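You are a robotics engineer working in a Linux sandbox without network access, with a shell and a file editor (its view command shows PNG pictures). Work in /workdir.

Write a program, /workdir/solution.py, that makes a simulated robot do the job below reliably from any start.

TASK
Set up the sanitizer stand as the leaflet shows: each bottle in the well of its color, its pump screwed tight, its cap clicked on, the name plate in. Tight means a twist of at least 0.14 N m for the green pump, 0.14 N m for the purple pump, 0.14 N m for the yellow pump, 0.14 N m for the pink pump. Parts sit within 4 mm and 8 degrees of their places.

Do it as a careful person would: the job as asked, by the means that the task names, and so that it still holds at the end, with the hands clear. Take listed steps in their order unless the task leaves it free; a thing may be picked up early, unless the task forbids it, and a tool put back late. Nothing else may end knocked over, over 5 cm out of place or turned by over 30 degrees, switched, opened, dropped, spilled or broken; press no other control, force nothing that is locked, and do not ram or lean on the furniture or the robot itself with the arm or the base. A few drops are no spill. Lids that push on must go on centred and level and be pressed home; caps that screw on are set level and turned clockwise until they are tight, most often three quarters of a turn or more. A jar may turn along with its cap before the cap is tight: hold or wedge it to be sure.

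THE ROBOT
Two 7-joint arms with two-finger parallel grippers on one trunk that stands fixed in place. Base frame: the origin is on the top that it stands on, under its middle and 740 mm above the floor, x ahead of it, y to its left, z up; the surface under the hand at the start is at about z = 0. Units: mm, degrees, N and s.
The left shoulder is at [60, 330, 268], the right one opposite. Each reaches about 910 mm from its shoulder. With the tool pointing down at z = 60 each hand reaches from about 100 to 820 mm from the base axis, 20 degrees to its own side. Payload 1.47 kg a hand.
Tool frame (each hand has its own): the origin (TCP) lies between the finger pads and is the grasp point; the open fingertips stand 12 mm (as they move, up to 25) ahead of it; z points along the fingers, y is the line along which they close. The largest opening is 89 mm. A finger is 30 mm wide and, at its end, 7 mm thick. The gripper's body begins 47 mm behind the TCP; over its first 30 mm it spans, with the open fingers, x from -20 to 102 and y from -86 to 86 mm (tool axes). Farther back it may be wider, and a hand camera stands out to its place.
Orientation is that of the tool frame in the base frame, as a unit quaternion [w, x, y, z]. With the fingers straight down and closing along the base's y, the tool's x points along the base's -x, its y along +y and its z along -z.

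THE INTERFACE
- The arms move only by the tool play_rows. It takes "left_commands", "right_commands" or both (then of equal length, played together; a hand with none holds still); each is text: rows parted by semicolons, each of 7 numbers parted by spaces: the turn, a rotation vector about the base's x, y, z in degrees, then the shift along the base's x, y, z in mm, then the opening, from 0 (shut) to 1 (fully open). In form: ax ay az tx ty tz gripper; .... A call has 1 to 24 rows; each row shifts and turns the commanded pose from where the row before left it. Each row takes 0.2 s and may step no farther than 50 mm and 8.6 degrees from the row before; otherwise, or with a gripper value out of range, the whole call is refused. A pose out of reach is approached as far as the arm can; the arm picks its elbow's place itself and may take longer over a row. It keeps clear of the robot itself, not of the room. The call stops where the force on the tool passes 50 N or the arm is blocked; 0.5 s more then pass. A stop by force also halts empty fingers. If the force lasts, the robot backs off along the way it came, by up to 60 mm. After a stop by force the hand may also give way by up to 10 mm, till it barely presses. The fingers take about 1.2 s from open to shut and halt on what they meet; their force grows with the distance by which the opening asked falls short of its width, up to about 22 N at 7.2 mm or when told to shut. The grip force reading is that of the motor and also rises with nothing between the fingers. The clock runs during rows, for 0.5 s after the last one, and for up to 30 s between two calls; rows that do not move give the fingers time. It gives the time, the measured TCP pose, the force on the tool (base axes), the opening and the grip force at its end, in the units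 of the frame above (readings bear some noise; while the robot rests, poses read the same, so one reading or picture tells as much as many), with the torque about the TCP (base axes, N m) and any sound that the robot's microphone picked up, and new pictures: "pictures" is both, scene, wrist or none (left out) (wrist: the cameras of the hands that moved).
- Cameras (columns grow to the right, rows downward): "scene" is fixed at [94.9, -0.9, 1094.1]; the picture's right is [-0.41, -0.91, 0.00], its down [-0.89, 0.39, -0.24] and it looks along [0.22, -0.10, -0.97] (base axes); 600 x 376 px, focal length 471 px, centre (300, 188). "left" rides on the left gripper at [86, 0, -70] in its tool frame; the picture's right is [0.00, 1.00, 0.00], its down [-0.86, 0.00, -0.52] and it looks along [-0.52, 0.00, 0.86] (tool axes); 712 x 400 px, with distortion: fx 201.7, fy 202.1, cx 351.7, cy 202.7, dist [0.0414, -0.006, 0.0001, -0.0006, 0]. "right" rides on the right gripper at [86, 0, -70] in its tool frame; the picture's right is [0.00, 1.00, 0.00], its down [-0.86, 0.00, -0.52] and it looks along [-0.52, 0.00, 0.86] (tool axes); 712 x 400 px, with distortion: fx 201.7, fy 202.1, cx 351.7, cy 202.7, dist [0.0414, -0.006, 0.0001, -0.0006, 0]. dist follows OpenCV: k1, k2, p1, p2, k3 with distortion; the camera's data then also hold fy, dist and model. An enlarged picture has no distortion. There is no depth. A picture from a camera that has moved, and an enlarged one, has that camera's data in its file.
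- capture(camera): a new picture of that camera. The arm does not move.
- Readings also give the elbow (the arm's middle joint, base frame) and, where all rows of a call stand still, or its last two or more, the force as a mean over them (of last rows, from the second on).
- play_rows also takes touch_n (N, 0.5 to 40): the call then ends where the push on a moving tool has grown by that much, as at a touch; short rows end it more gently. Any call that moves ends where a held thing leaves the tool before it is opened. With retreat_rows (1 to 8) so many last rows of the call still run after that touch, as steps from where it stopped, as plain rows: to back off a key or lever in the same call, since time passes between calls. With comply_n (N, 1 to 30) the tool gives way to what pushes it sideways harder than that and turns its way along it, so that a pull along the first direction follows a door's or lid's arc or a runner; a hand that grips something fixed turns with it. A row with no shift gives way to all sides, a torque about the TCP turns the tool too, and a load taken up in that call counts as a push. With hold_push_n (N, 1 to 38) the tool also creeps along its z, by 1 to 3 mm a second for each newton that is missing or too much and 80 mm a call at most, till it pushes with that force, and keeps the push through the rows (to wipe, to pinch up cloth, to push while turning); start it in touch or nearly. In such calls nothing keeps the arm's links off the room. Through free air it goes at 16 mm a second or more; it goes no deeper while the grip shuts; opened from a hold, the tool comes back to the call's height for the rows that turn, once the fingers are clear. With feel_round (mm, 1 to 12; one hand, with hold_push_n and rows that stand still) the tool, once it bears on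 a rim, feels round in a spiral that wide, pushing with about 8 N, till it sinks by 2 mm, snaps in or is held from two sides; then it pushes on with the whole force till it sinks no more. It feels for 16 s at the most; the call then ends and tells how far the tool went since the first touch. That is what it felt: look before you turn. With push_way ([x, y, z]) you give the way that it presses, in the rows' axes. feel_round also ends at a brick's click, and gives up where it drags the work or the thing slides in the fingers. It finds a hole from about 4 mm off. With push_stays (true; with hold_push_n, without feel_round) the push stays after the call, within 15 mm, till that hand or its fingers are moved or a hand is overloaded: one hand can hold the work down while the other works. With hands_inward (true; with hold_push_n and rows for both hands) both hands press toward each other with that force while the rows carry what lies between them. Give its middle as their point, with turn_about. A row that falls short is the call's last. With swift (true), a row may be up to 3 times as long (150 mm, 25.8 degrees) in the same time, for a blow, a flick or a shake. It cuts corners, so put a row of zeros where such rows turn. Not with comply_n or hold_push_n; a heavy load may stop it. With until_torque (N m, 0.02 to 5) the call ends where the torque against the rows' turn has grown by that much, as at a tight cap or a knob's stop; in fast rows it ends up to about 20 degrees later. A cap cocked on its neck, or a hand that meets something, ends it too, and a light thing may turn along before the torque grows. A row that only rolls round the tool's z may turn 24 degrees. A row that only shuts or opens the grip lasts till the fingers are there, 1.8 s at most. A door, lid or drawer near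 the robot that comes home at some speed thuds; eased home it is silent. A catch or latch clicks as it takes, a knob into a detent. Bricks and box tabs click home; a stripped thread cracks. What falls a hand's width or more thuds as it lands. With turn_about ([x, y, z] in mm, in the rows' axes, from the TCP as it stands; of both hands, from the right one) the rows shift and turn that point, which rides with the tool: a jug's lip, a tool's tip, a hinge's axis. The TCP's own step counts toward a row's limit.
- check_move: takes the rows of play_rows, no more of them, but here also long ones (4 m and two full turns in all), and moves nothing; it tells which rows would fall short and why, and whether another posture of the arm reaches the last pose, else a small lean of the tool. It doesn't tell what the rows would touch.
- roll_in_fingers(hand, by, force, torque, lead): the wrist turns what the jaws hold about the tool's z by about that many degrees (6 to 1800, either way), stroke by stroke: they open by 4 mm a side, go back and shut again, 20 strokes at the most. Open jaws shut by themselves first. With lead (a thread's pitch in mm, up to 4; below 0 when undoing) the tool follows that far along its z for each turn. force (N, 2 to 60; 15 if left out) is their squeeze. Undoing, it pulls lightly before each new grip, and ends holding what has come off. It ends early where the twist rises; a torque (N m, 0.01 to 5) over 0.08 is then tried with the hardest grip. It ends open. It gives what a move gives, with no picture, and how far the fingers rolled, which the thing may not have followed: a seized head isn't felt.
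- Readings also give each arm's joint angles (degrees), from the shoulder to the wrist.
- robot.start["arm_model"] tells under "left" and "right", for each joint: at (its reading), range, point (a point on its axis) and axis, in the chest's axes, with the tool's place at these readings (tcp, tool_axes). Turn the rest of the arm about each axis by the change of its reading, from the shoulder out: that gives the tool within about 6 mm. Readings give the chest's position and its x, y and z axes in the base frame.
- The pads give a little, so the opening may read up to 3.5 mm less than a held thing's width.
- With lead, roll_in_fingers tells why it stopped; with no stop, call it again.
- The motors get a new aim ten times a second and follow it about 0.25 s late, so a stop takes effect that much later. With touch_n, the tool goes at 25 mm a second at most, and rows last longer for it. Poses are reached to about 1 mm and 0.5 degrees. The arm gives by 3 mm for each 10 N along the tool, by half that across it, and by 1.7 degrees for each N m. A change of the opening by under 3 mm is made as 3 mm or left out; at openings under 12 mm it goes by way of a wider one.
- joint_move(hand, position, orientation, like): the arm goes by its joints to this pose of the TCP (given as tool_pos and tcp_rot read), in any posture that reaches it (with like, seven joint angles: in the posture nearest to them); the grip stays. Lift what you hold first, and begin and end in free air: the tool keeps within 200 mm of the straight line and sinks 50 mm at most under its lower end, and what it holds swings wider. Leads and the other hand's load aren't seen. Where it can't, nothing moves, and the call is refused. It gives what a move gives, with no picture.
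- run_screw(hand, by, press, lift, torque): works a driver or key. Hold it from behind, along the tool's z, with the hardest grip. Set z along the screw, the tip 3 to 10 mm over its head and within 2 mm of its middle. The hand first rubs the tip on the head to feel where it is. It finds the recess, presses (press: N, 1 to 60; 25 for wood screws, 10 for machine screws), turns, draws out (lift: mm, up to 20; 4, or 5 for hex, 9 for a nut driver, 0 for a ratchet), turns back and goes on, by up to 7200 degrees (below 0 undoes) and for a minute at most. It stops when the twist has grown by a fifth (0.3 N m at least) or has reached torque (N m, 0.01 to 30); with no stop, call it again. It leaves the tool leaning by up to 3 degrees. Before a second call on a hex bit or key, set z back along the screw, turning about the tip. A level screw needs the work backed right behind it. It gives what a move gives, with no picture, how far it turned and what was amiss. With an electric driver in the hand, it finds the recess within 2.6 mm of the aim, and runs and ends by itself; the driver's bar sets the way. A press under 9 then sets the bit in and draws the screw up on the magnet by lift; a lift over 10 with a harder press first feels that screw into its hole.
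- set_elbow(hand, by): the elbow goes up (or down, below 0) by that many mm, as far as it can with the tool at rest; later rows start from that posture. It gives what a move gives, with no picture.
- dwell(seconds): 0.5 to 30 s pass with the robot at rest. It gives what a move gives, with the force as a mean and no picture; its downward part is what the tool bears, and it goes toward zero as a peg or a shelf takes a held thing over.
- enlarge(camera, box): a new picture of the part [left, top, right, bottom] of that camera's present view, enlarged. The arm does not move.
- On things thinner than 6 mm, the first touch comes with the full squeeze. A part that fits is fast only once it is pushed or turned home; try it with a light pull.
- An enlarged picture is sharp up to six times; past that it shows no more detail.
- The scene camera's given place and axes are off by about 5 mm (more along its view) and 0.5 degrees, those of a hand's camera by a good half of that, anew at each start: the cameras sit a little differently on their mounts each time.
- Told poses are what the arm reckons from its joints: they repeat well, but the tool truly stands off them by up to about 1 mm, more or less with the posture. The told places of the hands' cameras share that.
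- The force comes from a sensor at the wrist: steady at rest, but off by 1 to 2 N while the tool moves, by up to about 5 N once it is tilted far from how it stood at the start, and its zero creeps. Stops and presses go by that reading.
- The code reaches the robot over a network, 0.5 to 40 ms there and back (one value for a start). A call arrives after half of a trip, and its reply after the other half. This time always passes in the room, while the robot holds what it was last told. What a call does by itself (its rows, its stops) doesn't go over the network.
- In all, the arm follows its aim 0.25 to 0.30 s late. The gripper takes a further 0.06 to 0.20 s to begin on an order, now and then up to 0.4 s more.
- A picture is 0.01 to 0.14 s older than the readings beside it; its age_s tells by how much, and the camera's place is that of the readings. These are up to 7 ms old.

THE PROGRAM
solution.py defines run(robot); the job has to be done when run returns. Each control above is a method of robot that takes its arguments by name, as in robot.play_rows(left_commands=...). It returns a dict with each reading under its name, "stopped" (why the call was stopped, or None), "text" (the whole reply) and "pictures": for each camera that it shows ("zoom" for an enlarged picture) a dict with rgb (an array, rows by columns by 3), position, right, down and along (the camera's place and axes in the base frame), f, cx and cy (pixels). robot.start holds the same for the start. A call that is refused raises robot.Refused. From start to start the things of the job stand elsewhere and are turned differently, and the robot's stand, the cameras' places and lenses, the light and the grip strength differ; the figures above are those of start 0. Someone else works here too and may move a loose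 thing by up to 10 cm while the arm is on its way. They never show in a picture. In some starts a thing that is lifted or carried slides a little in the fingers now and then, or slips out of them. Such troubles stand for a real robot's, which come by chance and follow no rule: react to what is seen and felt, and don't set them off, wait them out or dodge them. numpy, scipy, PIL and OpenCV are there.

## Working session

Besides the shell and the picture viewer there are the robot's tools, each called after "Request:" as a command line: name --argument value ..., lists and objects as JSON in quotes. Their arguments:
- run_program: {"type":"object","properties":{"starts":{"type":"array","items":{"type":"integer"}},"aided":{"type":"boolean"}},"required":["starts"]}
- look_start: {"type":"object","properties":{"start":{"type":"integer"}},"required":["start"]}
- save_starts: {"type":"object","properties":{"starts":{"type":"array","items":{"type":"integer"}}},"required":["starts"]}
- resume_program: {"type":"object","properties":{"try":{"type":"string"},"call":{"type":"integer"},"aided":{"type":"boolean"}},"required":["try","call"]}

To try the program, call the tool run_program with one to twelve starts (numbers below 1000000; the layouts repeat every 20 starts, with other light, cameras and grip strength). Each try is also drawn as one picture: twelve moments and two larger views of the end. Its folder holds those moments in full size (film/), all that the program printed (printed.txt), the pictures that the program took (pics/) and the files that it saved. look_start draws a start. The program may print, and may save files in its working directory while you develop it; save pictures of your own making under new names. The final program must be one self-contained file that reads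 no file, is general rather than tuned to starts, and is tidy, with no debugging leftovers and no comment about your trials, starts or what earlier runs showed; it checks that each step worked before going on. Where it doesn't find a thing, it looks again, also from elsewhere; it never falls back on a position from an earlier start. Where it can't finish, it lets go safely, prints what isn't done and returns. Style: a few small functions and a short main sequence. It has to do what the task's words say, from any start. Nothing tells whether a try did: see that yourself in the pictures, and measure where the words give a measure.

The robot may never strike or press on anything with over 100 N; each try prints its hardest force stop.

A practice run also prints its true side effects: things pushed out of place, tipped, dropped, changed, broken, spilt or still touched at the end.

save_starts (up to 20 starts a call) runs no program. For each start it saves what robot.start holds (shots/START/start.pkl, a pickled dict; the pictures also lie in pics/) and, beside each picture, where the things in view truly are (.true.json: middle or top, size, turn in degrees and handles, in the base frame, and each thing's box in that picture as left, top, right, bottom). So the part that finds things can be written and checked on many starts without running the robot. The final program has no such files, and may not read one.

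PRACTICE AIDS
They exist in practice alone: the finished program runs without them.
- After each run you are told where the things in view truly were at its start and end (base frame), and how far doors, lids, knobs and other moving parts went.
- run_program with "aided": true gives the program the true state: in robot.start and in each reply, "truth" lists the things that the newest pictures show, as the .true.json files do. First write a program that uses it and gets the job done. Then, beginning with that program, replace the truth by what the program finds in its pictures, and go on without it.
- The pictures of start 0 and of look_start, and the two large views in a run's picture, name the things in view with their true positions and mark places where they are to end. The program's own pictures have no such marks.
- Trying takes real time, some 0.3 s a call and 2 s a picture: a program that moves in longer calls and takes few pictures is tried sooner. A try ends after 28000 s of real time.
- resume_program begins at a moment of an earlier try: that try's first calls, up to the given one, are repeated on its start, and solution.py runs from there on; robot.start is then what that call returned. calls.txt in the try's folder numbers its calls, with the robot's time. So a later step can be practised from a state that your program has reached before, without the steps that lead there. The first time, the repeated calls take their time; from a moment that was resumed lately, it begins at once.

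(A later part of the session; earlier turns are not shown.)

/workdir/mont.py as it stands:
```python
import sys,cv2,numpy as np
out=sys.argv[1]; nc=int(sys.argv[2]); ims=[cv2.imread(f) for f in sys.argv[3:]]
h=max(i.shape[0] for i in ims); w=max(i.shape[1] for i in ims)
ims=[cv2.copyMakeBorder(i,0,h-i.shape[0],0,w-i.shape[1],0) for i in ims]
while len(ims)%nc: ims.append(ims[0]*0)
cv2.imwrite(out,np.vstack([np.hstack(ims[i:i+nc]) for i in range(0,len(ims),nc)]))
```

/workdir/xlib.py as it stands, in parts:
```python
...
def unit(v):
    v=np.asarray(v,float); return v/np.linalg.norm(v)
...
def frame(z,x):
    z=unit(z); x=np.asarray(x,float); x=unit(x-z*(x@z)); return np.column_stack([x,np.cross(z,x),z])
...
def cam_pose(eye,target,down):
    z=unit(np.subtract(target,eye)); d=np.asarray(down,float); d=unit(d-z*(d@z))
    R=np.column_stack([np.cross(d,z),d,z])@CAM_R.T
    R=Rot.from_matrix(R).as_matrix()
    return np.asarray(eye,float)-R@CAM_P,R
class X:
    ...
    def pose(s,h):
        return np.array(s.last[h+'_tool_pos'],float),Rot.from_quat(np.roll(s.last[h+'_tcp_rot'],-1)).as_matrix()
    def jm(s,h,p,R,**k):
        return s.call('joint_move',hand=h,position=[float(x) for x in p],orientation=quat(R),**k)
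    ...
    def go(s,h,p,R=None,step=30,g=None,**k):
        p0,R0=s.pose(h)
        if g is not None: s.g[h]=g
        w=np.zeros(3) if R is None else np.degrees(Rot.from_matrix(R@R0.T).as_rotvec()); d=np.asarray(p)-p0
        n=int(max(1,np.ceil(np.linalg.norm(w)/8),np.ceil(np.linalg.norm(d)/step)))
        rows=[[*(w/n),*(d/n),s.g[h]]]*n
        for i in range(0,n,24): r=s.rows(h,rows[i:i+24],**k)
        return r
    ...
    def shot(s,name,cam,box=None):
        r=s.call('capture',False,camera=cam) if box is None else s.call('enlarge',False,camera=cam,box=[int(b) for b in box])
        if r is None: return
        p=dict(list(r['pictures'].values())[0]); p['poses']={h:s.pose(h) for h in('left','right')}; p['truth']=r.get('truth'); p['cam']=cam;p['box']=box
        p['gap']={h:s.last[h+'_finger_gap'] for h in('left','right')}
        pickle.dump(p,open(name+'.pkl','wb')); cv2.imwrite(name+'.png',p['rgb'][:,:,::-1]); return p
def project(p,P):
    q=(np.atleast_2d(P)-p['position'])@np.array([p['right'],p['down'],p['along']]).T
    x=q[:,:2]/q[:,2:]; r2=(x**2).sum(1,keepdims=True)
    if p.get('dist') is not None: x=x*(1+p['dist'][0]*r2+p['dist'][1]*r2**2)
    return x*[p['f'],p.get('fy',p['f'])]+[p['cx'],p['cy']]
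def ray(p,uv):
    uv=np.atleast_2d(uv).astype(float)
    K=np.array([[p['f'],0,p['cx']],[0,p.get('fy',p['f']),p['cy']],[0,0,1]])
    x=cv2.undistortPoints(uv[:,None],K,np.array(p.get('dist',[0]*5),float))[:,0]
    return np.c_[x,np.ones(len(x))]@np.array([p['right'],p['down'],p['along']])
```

View /workdir/v/a.png

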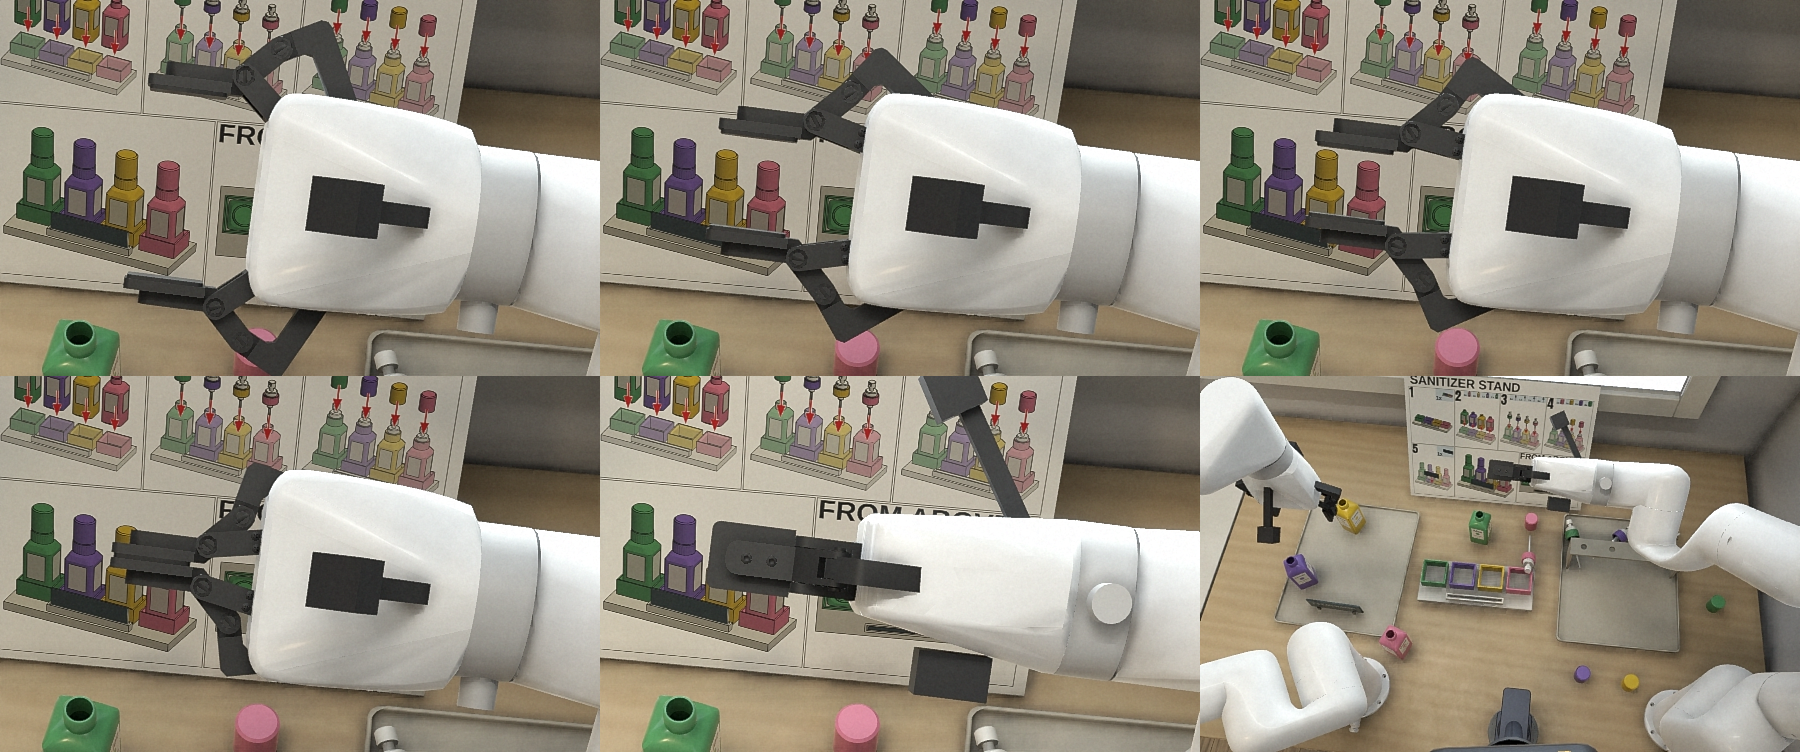

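```bash
cd /workdir; cat > rect.py <<'E'
from xlib import *
def rectify(p,o,a,b,ar,br,s=4,grid=10):
    A,B=np.meshgrid(np.arange(ar[0],ar[1],1/s),np.arange(br[0],br[1],1/s))
    uv=project(p,np.asarray(o)+A.reshape(-1,1)*a+B.reshape(-1,1)*b).reshape(*A.shape,2).astype(np.float32)
    im=cv2.remap(p['rgb'][:,:,::-1].copy(),uv[...,0],uv[...,1],cv2.INTER_CUBIC)
    ov=im.copy()
    for x in range(int(np.ceil(ar[0]/grid))*grid,ar[1],grid):
        u=int((x-ar[0])*s); cv2.line(ov,(u,0),(u,9999),(255,255,0) if x else (0,0,255),1)
    for y in range(int(np.ceil(br[0]/grid))*grid,br[1],grid):
        u=int((y-br[0])*s); cv2.line(ov,(0,u),(9999,u),(255,255,0) if y else (0,0,255),1)
    im=cv2.addWeighted(im,.7,ov,.3,0)
    for x in range(int(np.ceil(ar[0]/grid))*grid,ar[1],grid): cv2.putText(im,str(x),(int((x-ar[0])*s)-8,10),0,.33,(0,0,255),1)
    for y in range(int(np.ceil(br[0]/grid))*grid,br[1],grid): cv2.putText(im,str(y),(0,int((y-br[0])*s)+3),0,.33,(0,0,255),1)
    return im
def L(f): return pickle.load(open(f,'rb'))
E
cat > /tmp/c.py <<'E'
import sys; sys.path.insert(0,'/workdir')
from rect import *
o=[]
for n,k in (('g_front_1',1),('g_front_0.36',1),('g_front_0',1),('g_side_0.36',0)):
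    p=L(f'runs/003_start2/{n}.pkl'); P,R=p['poses']['right']
    p['rgb']=(255*(p['rgb']/255.)**.6).astype(np.uint8)
    o.append(rectify(p,P,R[:,2],R[:,k],(-170,40),(-95,95),s=3.5))
cv2.imwrite('v/a.png',np.vstack([np.hstack(o[:2]),np.hstack(o[2:])]))
E
python3 /tmp/c.py
```

```text
(no output)
```

View /workdir/v/a.png

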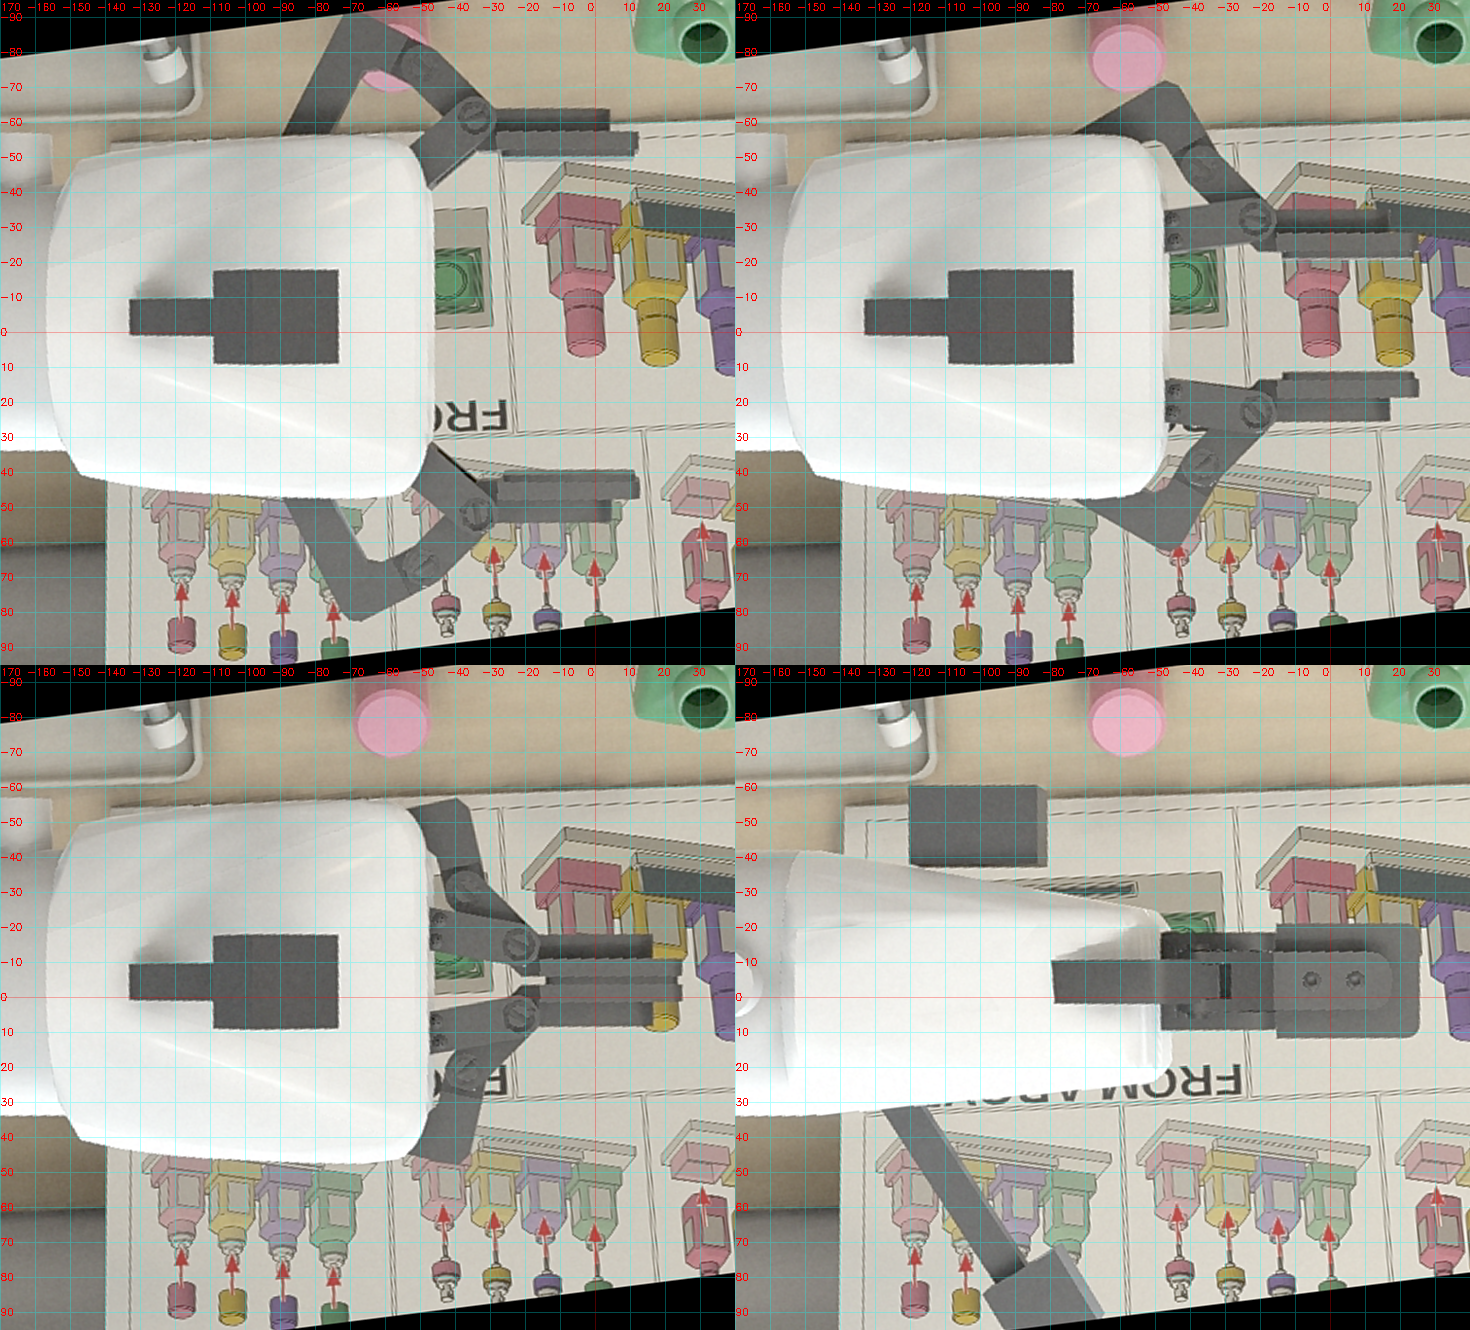

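```bash
cd /workdir; cat > e1.py <<'E'
import sys; sys.path.insert(0,'/workdir')
from xlib import *
def run(robot):
    x=X(robot)
    def view(h,name,eye,t,down,zoom=2.5,full=False):
        p,R=cam_pose(eye,t,down)
        p0,R0=x.pose(h)
        if p0[2]<250: x.go(h,[p0[0],p0[1],260],step=45,show=False)
        if x.jm(h,[p[0],p[1],max(p[2],260)],R) is None: return
        x.go(h,p,R,show=False)
        w,hh=356/zoom,200/zoom
        t0=time.time(); x.shot(name,h,[352-w,202-hh,352+w,202+hh]); print('shot',time.time()-t0)
        if full: t0=time.time(); x.shot(name+'_f',h); print('full',time.time()-t0)
    x.jm('left',[300,400,330],frame([0,0,-1],[-1,0,0]))
    view('right','pump_a',[284,-225,200],[284,-225,18],[1,0,0],2.5,True)
    view('right','pump_b',[284,-225,200],[284,-225,18],[0,1,0],3.5)
    view('right','rack_a',[400,-260,330],[400,-260,18],[1,0,0],1.5,True)
    view('right','rack_b',[200,-260,200],[400,-260,50],[0,0,1],2)
    view('right','rack_c',[400,20,200],[400,-260,50],[0,0,-1],2)
    view('right','stand_a',[313,50,260],[313,50,18],[1,0,0],2.5,True)
    view('right','cap_a',[202,-200,140],[202,-47,18],[0,0,-1],5)
    view('right','stand_b',[313,-200,180],[313,50,18],[0,0,-1],3)
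    x.go('right',[300,-300,330],step=45)
    view('left','bottle_a',[425,422,260],[425,422,0],[1,0,0],4)
    view('left','plate_a',[229,363,220],[229,363,0],[1,0,0],3.5)
    view('left','plate_b',[370,363,170],[229,363,20],[0,0,1],3.5,True)
    x.shot('sc','scene')
E
cp e1.py solution.py
```

```text
(no output)
```

Request:
run_program --starts '[3]'

```text
start 3: the program ran to its end; ended at 68 s after 48 calls; force stops 0; side effects: pressed on wallx- with the arm or base; picture: runs/004_start3/film.png
truly, at the start (base frame, mm): sanitizer stand middle [313.0, 50.0, 21.0], turned -91.0 degrees; aloe bottle middle [453.0, 147.0, 53.0], turned -179.0 degrees; lavender bottle middle [292.0, 264.0, 57.0], turned 39.0 degrees; lemon bottle middle [425.0, 422.0, 57.0], turned -61.0 degrees; rose bottle middle [130.0, 31.0, 53.0], turned 6.0 degrees; name plate middle [229.0, 363.0, 26.0], turned -88.0 degrees; green pump middle [447.0, -250.0, 18.0], turned 172.0 degrees; green dust cap middle [202.0, -47.0, 18.0], turned 64.0 degrees; purple pump middle [284.0, -225.0, 18.0], turned 84.0 degrees; purple dust cap middle [508.0, -431.0, 18.0], turned -47.0 degrees; yellow pump middle [269.0, -342.0, 18.0], turned -55.0 degrees; yellow dust cap middle [493.0, 21.0, 18.0], turned 128.0 degrees; pink pump middle [336.0, -359.0, 18.0], turned 116.0 degrees; pink dust cap middle [444.0, -78.0, 18.0], turned 73.0 degrees; parts tray middle [363.0, -260.0, 44.0], turned -90.0 degrees; sanitizer leaflet middle [633.0, 45.0, 133.0], turned -90.0 degrees
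truly, at the end (base frame, mm): sanitizer stand middle [313.0, 50.0, 21.0], turned -91.0 degrees; aloe bottle middle [453.0, 147.0, 53.0], turned -179.0 degrees; lavender bottle middle [292.0, 264.0, 57.0], turned 39.0 degrees; lemon bottle middle [425.0, 422.0, 57.0], turned -61.0 degrees; rose bottle middle [130.0, 31.0, 53.0], turned 6.0 degrees; name plate middle [229.0, 363.0, 26.0], turned -88.0 degrees; green pump middle [447.0, -250.0, 18.0], turned 172.0 degrees; green dust cap middle [202.0, -47.0, 18.0], turned 64.0 degrees; purple pump middle [284.0, -225.0, 18.0], turned 84.0 degrees; purple dust cap middle [508.0, -431.0, 18.0], turned -47.0 degrees; yellow pump middle [269.0, -342.0, 18.0], turned -55.0 degrees; yellow dust cap middle [493.0, 21.0, 18.0], turned 128.0 degrees; pink pump middle [336.0, -359.0, 18.0], turned 116.0 degrees; pink dust cap middle [444.0, -78.0, 18.0], turned 73.0 degrees; parts tray middle [339.0, 368.0, 8.0], turned -88.0 degrees; parts tray middle [363.0, -260.0, 44.0], turned -90.0 degrees
ocked (forearm on something outside); the commanded pose is now the measured one
shot 0.5030748844146729
[joint_move 2.1s] t: 48.7 | tool_pos: [312.9, -133.1, 260.5] | tcp_rot: [-0.491, 0.508, 0.508, 0.492] | ft_force: [-1.4, 0.6, -1.1] | ft_torque: [0.08, 0.14, -0.24] | finger_gap: 88.8 | grasp_force: 0.1 | joint angles: [42.5, -34.5, -53.2, 165.4, 67.5, 70.7, -138.0] | elbow: [-15.1, -455.7, 527.0] | the right forearm leant on something, up to 18 N | hardest press of base, trunk or arm so far: 545 N | stops so far: 2
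shot 0.9246368408203125
[play_rows 0.9s] t: 52.5 | tool_pos: [298.7, -234.0, 297.7] | tcp_rot: [-0.497, 0.517, 0.506, 0.479] | ft_force: [-0.9, 0.1, -0.7] | ft_torque: [0.05, 0.13, -0.19] | finger_gap: 88.8 | grasp_force: 0.1 | joint angles: [27.7, -43.4, -60.6, 159.2, 44.6, 84.1, -122.3] | elbow: [-80.0, -455.1, 499.0] | right joints allow a turn about the tool's z of: [310.0, -110.0] | the right forearm leant on something, up to 59 N | hardest press of base, trunk or arm so far: 545 N | stops so far: 4 | stopped in row 5 (right hand): the arm was blocked (forearm on something outside); the commanded pose is now the measured one
[joint_move 1.9s] t: 56.2 | tool_pos: [461.9, 422.0, 260.2] | tcp_rot: [-0.269, 0.002, 0.963, 0.0] | ft_force: [0.1, 0.0, -0.3] | ft_torque: [-0.01, 0.04, 0.0] | finger_gap: 88.8 | grasp_force: 0.0 | joint angles: [-63.6, 73.6, 109.2, 86.5, -53.2, 135.6, -140.3] | elbow: [227.1, 556.1, 368.1] | the right forearm leant on something, up to 25 N | hardest press of base, trunk or arm so far: 545 N | stops so far: 4
shot 0.5781824588775635
[joint_move 0.8s] t: 60.3 | tool_pos: [266.4, 362.7, 260.2] | tcp_rot: [-0.267, 0.0, 0.964, -0.001] | ft_force: [0.0, -0.1, -0.3] | ft_torque: [0.0, 0.03, 0.0] | finger_gap: 88.8 | grasp_force: 0.1 | joint angles: [-92.3, 78.1, 123.6, 130.3, -30.8, 125.4, -121.5] | elbow: [91.9, 612.0, 357.1] | the right forearm leant on something, up to 25 N | hardest press of base, trunk or arm so far: 545 N | stops so far: 4
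shot 0.7782251834869385
[joint_move 1.8s] t: 66.9 | tool_pos: [271.1, 363.2, 260.0] | tcp_rot: [0.0, 0.995, 0.0, -0.104] | ft_force: [0.0, 0.1, -0.2] | ft_torque: [-0.01, 0.01, 0.0] | finger_gap: 88.8 | grasp_force: 0.0 | joint angles: [-135.4, 56.2, 144.7, 144.2, -23.8, 97.7, 24.9] | elbow: [-74.9, 506.0, 467.0] | the right forearm leant on something, up to 16 N | hardest press of base, trunk or arm so far: 545 N | stops so far: 4
shot 0.7817347049713135
full 2.275352716445923
```

```bash
cd /workdir/runs/004_start3; cut -c1-150 printed.txt; python3 ../../mont.py ../../v/a.png 3 $(ls *.png | grep -v -e film -e sc.png)
```

```text
[joint_move 1.0s] t: 1.9 | tool_pos: [299.9, 400.3, 330.0] | tcp_rot: [0.002, 0.0, 1.0, -0.001] | ft_force: [-0.3, -0.3, 0.0] | ft_torque: [0.05, -0.0
[joint_move 0.6s] t: 3.0 | tool_pos: [321.0, -224.8, 259.3] | tcp_rot: [-0.268, 0.001, 0.963, -0.002] | ft_force: [-0.3, 0.1, -0.3] | ft_torque: [0.01
shot 0.610713005065918
full 0.6165266036987305
[joint_move 2.7s] t: 12.0 | tool_pos: [283.8, -187.2, 259.8] | tcp_rot: [-0.19, -0.679, 0.682, -0.191] | ft_force: [0.0, -0.1, 0.2] | ft_torque: [0.03
shot 0.560164213180542
[joint_move 1.2s] t: 17.7 | tool_pos: [437.5, -260.1, 259.5] | tcp_rot: [-0.268, -0.002, 0.963, -0.001] | ft_force: [-0.4, 0.3, 0.0] | ft_torque: [-0.
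shot 0.5883486270904541
full 0.6510076522827148
[joint_move 1.4s] t: 22.6 | tool_pos: [306.2, -260.2, 259.8] | tcp_rot: [0.19, 0.001, 0.982, 0.001] | ft_force: [0.1, 0.2, 0.1] | ft_torque: [-0.04, 0
shot 0.7378950119018555
[joint_move 1.7s] t: 28.6 | tool_pos: [400.1, -54.4, 259.5] | tcp_rot: [0.512, 0.486, -0.487, 0.514] | ft_force: [-0.7, 0.0, -0.5] | ft_torque: [-0.06
shot 0.7445247173309326
[joint_move 2.4s] t: 36.9 | tool_pos: [350.0, 49.8, 260.4] | tcp_rot: [-0.267, -0.001, 0.964, -0.001] | ft_force: [-0.4, 0.1, -0.2] | ft_torque: [0.0,
shot 0.6176285743713379
full 0.6996681690216064
[joint_move 2.0s] t: 43.3 | tool_pos: [417.2, -138.7, 314.9] | tcp_rot: [0.112, 0.533, 0.658, 0.52] | ft_force: [0.1, 0.2, -1.7] | ft_torque: [0.05, -
shot 0.5030748844146729
[joint_move 2.1s] t: 48.7 | tool_pos: [312.9, -133.1, 260.5] | tcp_rot: [-0.491, 0.508, 0.508, 0.492] | ft_force: [-1.4, 0.6, -1.1] | ft_torque: [0.08
shot 0.9246368408203125
[play_rows 0.9s] t: 52.5 | tool_pos: [298.7, -234.0, 297.7] | tcp_rot: [-0.497, 0.517, 0.506, 0.479] | ft_force: [-0.9, 0.1, -0.7] | ft_torque: [0.05,
[joint_move 1.9s] t: 56.2 | tool_pos: [461.9, 422.0, 260.2] | tcp_rot: [-0.269, 0.002, 0.963, 0.0] | ft_force: [0.1, 0.0, -0.3] | ft_torque: [-0.01, 0
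shot 0.5781824588775635
[joint_move 0.8s] t: 60.3 | tool_pos: [266.4, 362.7, 260.2] | tcp_rot: [-0.267, 0.0, 0.964, -0.001] | ft_force: [0.0, -0.1, -0.3] | ft_torque: [0.0, 0
shot 0.7782251834869385
[joint_move 1.8s] t: 66.9 | tool_pos: [271.1, 363.2, 260.0] | tcp_rot: [0.0, 0.995, 0.0, -0.104] | ft_force: [0.0, 0.1, -0.2] | ft_torque: [-0.01, 0.0
shot 0.7817347049713135
full 2.275352716445923
```

View /workdir/v/a.png

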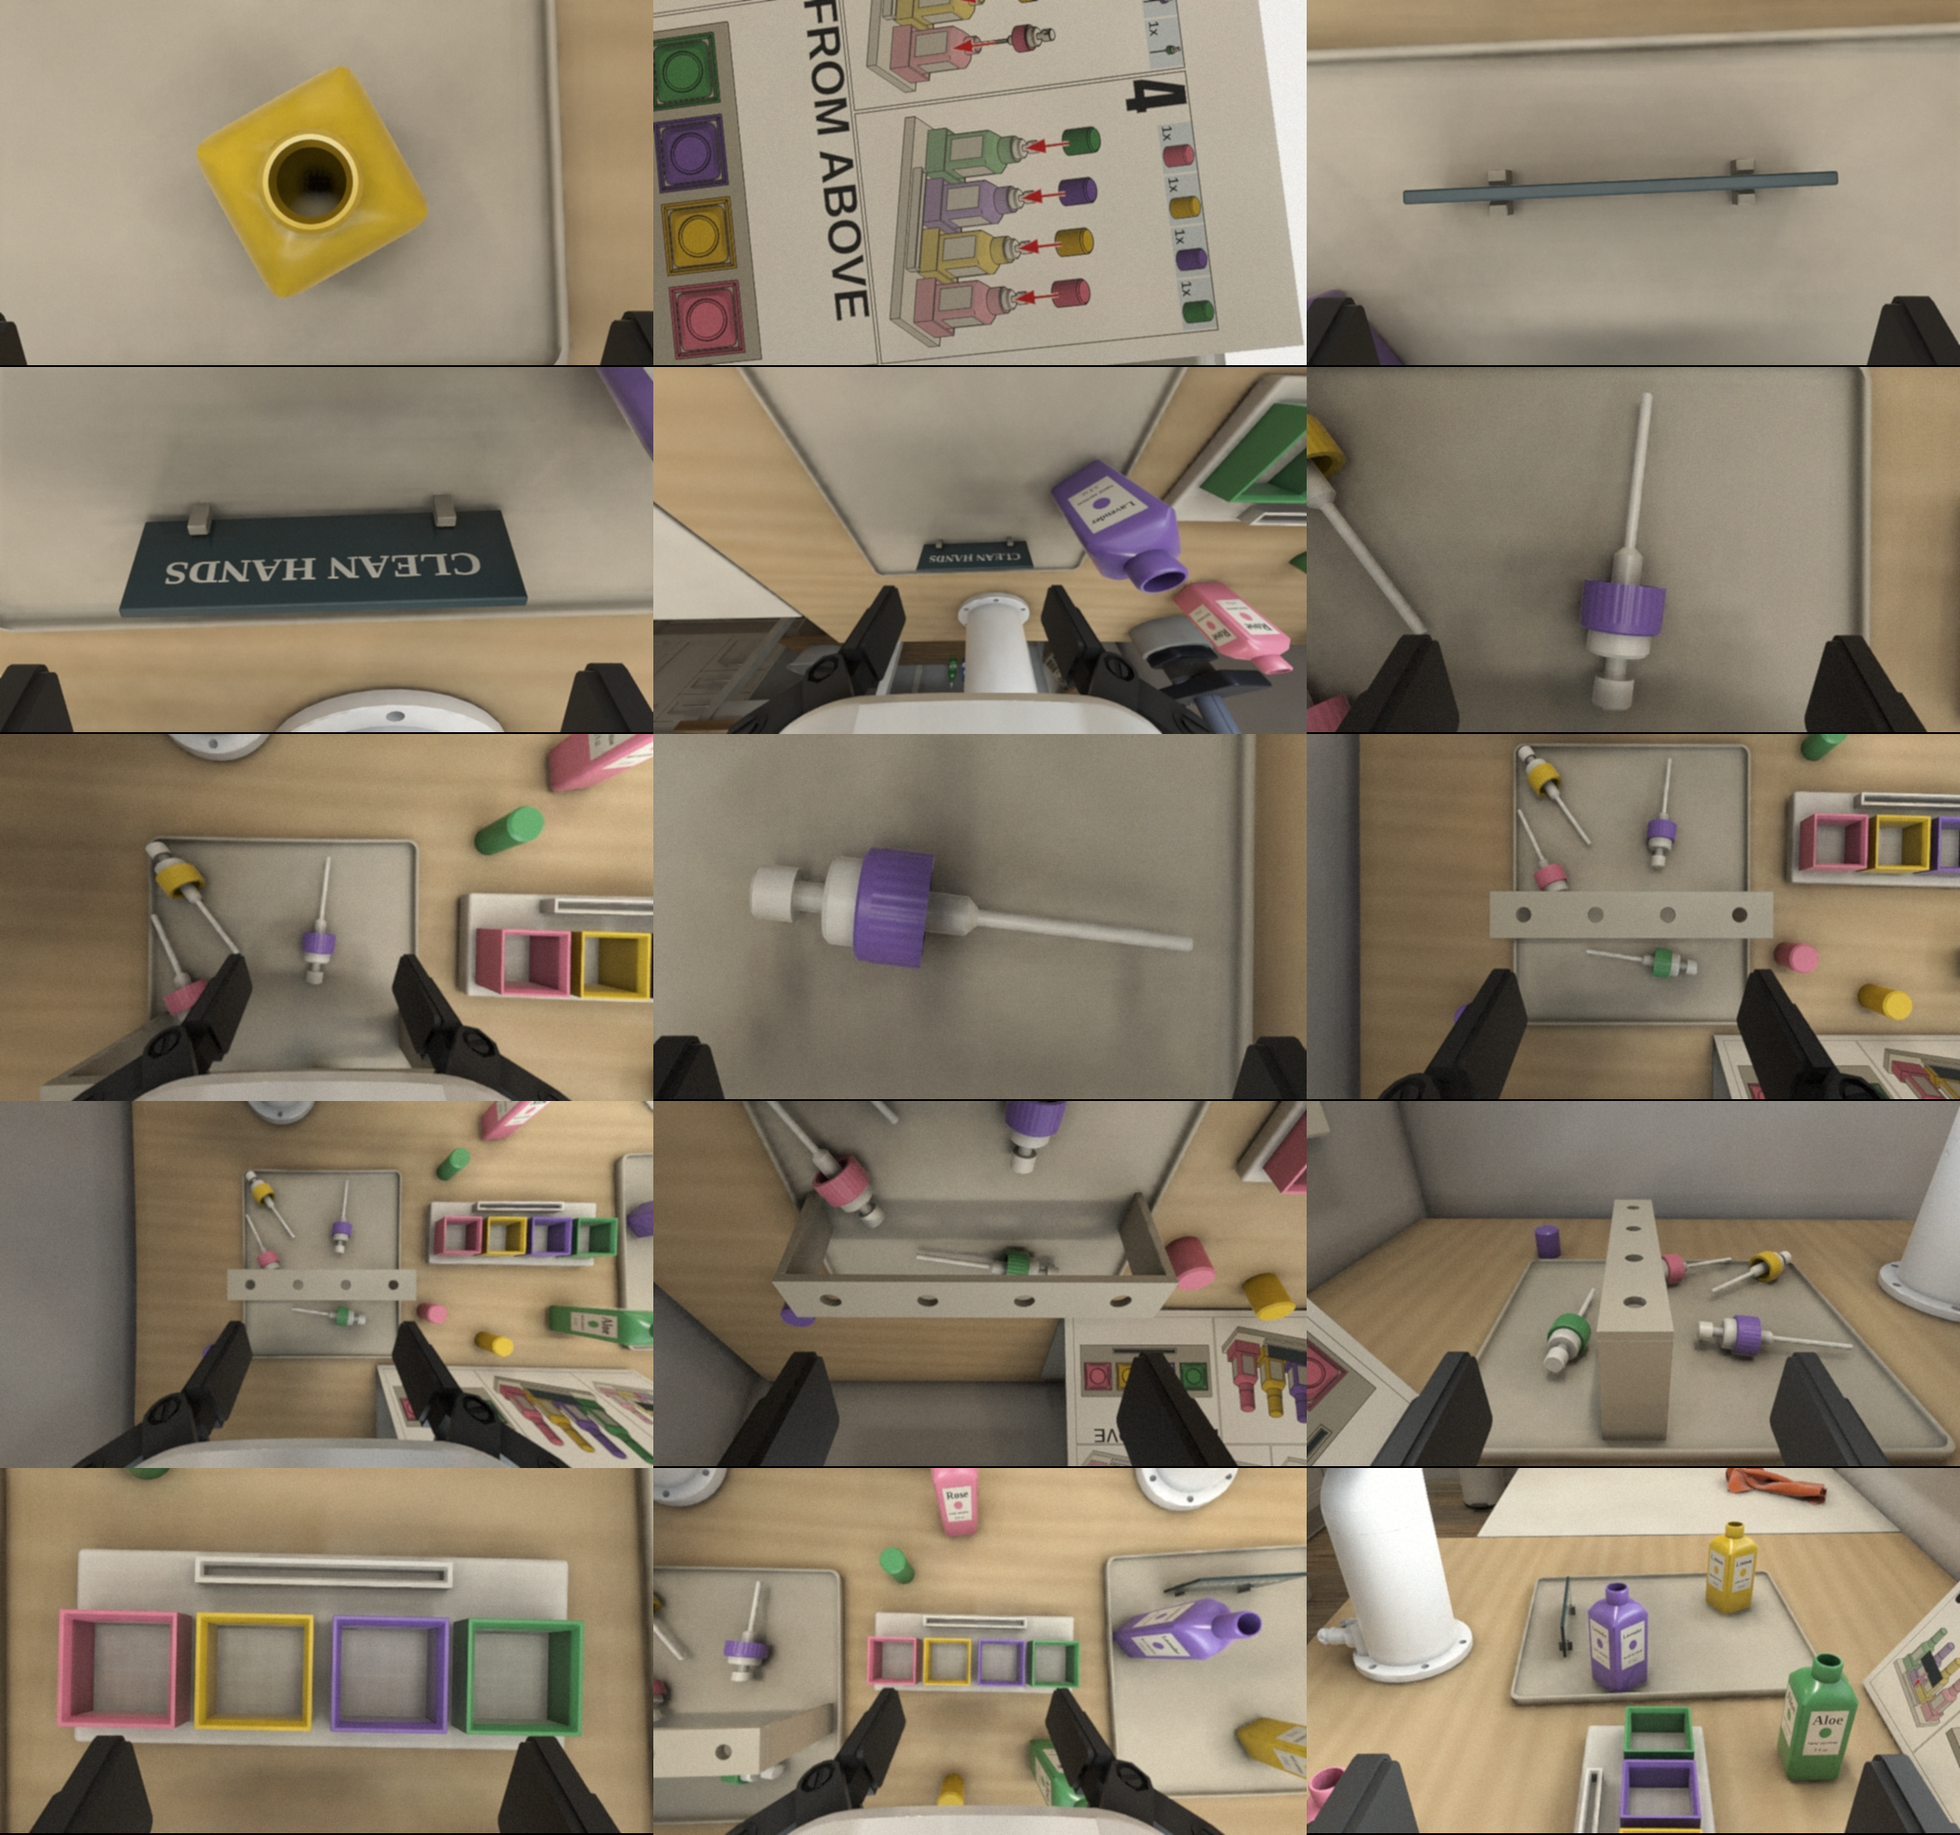

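```bash
cd /workdir; cat > /tmp/c.py <<'E'
import sys; sys.path.insert(0,'/workdir')
from rect import *
D='runs/004_start3/'
ex,ey,ez=np.eye(3)
def hit(p,uv,z):
    d=ray(p,uv); return p['position']+d*((z-p['position'][2])/d[:,2:])
p=L(D+'pump_b.pkl'); s=2136/1988
a=hit(p,[(762-662.7)*s,(903-744.4)*s],21)[0]; b=hit(p,[(1210-662.7)*s,(958-744.4)*s],15)[0]
print(a,b,np.linalg.norm(a-b))
u=unit(a-b); i1=rectify(p,b,u,unit(np.cross(u,ez)),(-10,140),(-22,22),s=10,grid=5)
p=L(D+'stand_a.pkl'); R=Rot.from_euler('z',-91,degrees=True).as_matrix()
i2=rectify(p,[313,50,42],R[:,0],R[:,1],(-150,150),(-55,55),s=5)
i3=rectify(p,[313,50,24],R[:,0],R[:,1],(-75,75),(-55,-20),s=10,grid=5)
p=L(D+'rack_a.pkl'); R=Rot.from_euler('z',-90,degrees=True).as_matrix()
i4=rectify(p,[363,-260,88],R[:,0],R[:,1],(-150,150),(-10,70),s=5)
cv2.imwrite('v/a.png',np.vstack([i1,i2,i3,i4]))
p=L(D+'rack_a_f.pkl'); print(hit(p,[[136*s,(1250-1116.6)*s],[137*s,(1400-1116.6)*s]],0))
E
python3 /tmp/c.py; grep -n "blocked" runs/004_start3/printed.txt | head -2
```

```text
[ 346.11635966 -234.25383038   21.        ] [ 220.93409476 -219.67476928   15.        ] 126.17110789401086
[[ 303.13109934 -586.10601241    0.        ]
 [ 557.49180266 -583.95314659    0.        ]]
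17:[joint_move 2.0s] t: 43.3 | tool_pos: [417.2, -138.7, 314.9] | tcp_rot: [0.112, 0.533, 0.658, 0.52] | ft_force: [0.1, 0.2, -1.7] | ft_torque: [0.05, -0.04, 0.0] | finger_gap: 88.8 | grasp_force: 0.1 | joint angles: [52.7, -41.8, -41.9, 151.7, -128.4, -6.1, 33.0] | elbow: [-13.0, -483.9, 512.9] | the right forearm leant on something, up to 553 N | hardest press of base, trunk or arm so far: 545 N | stops so far: 1 | stopped (right hand): the arm was blocked (forearm on something outside); the commanded pose is now the measured one
21:[play_rows 0.9s] t: 52.5 | tool_pos: [298.7, -234.0, 297.7] | tcp_rot: [-0.497, 0.517, 0.506, 0.479] | ft_force: [-0.9, 0.1, -0.7] | ft_torque: [0.05, 0.13, -0.19] | finger_gap: 88.8 | grasp_force: 0.1 | joint angles: [27.7, -43.4, -60.6, 159.2, 44.6, 84.1, -122.3] | elbow: [-80.0, -455.1, 499.0] | right joints allow a turn about the tool's z of: [310.0, -110.0] | the right forearm leant on something, up to 59 N | hardest press of base, trunk or arm so far: 545 N | stops so far: 4 | stopped in row 5 (right hand): the arm was blocked (forearm on something outside); the commanded pose is now the measured one
```

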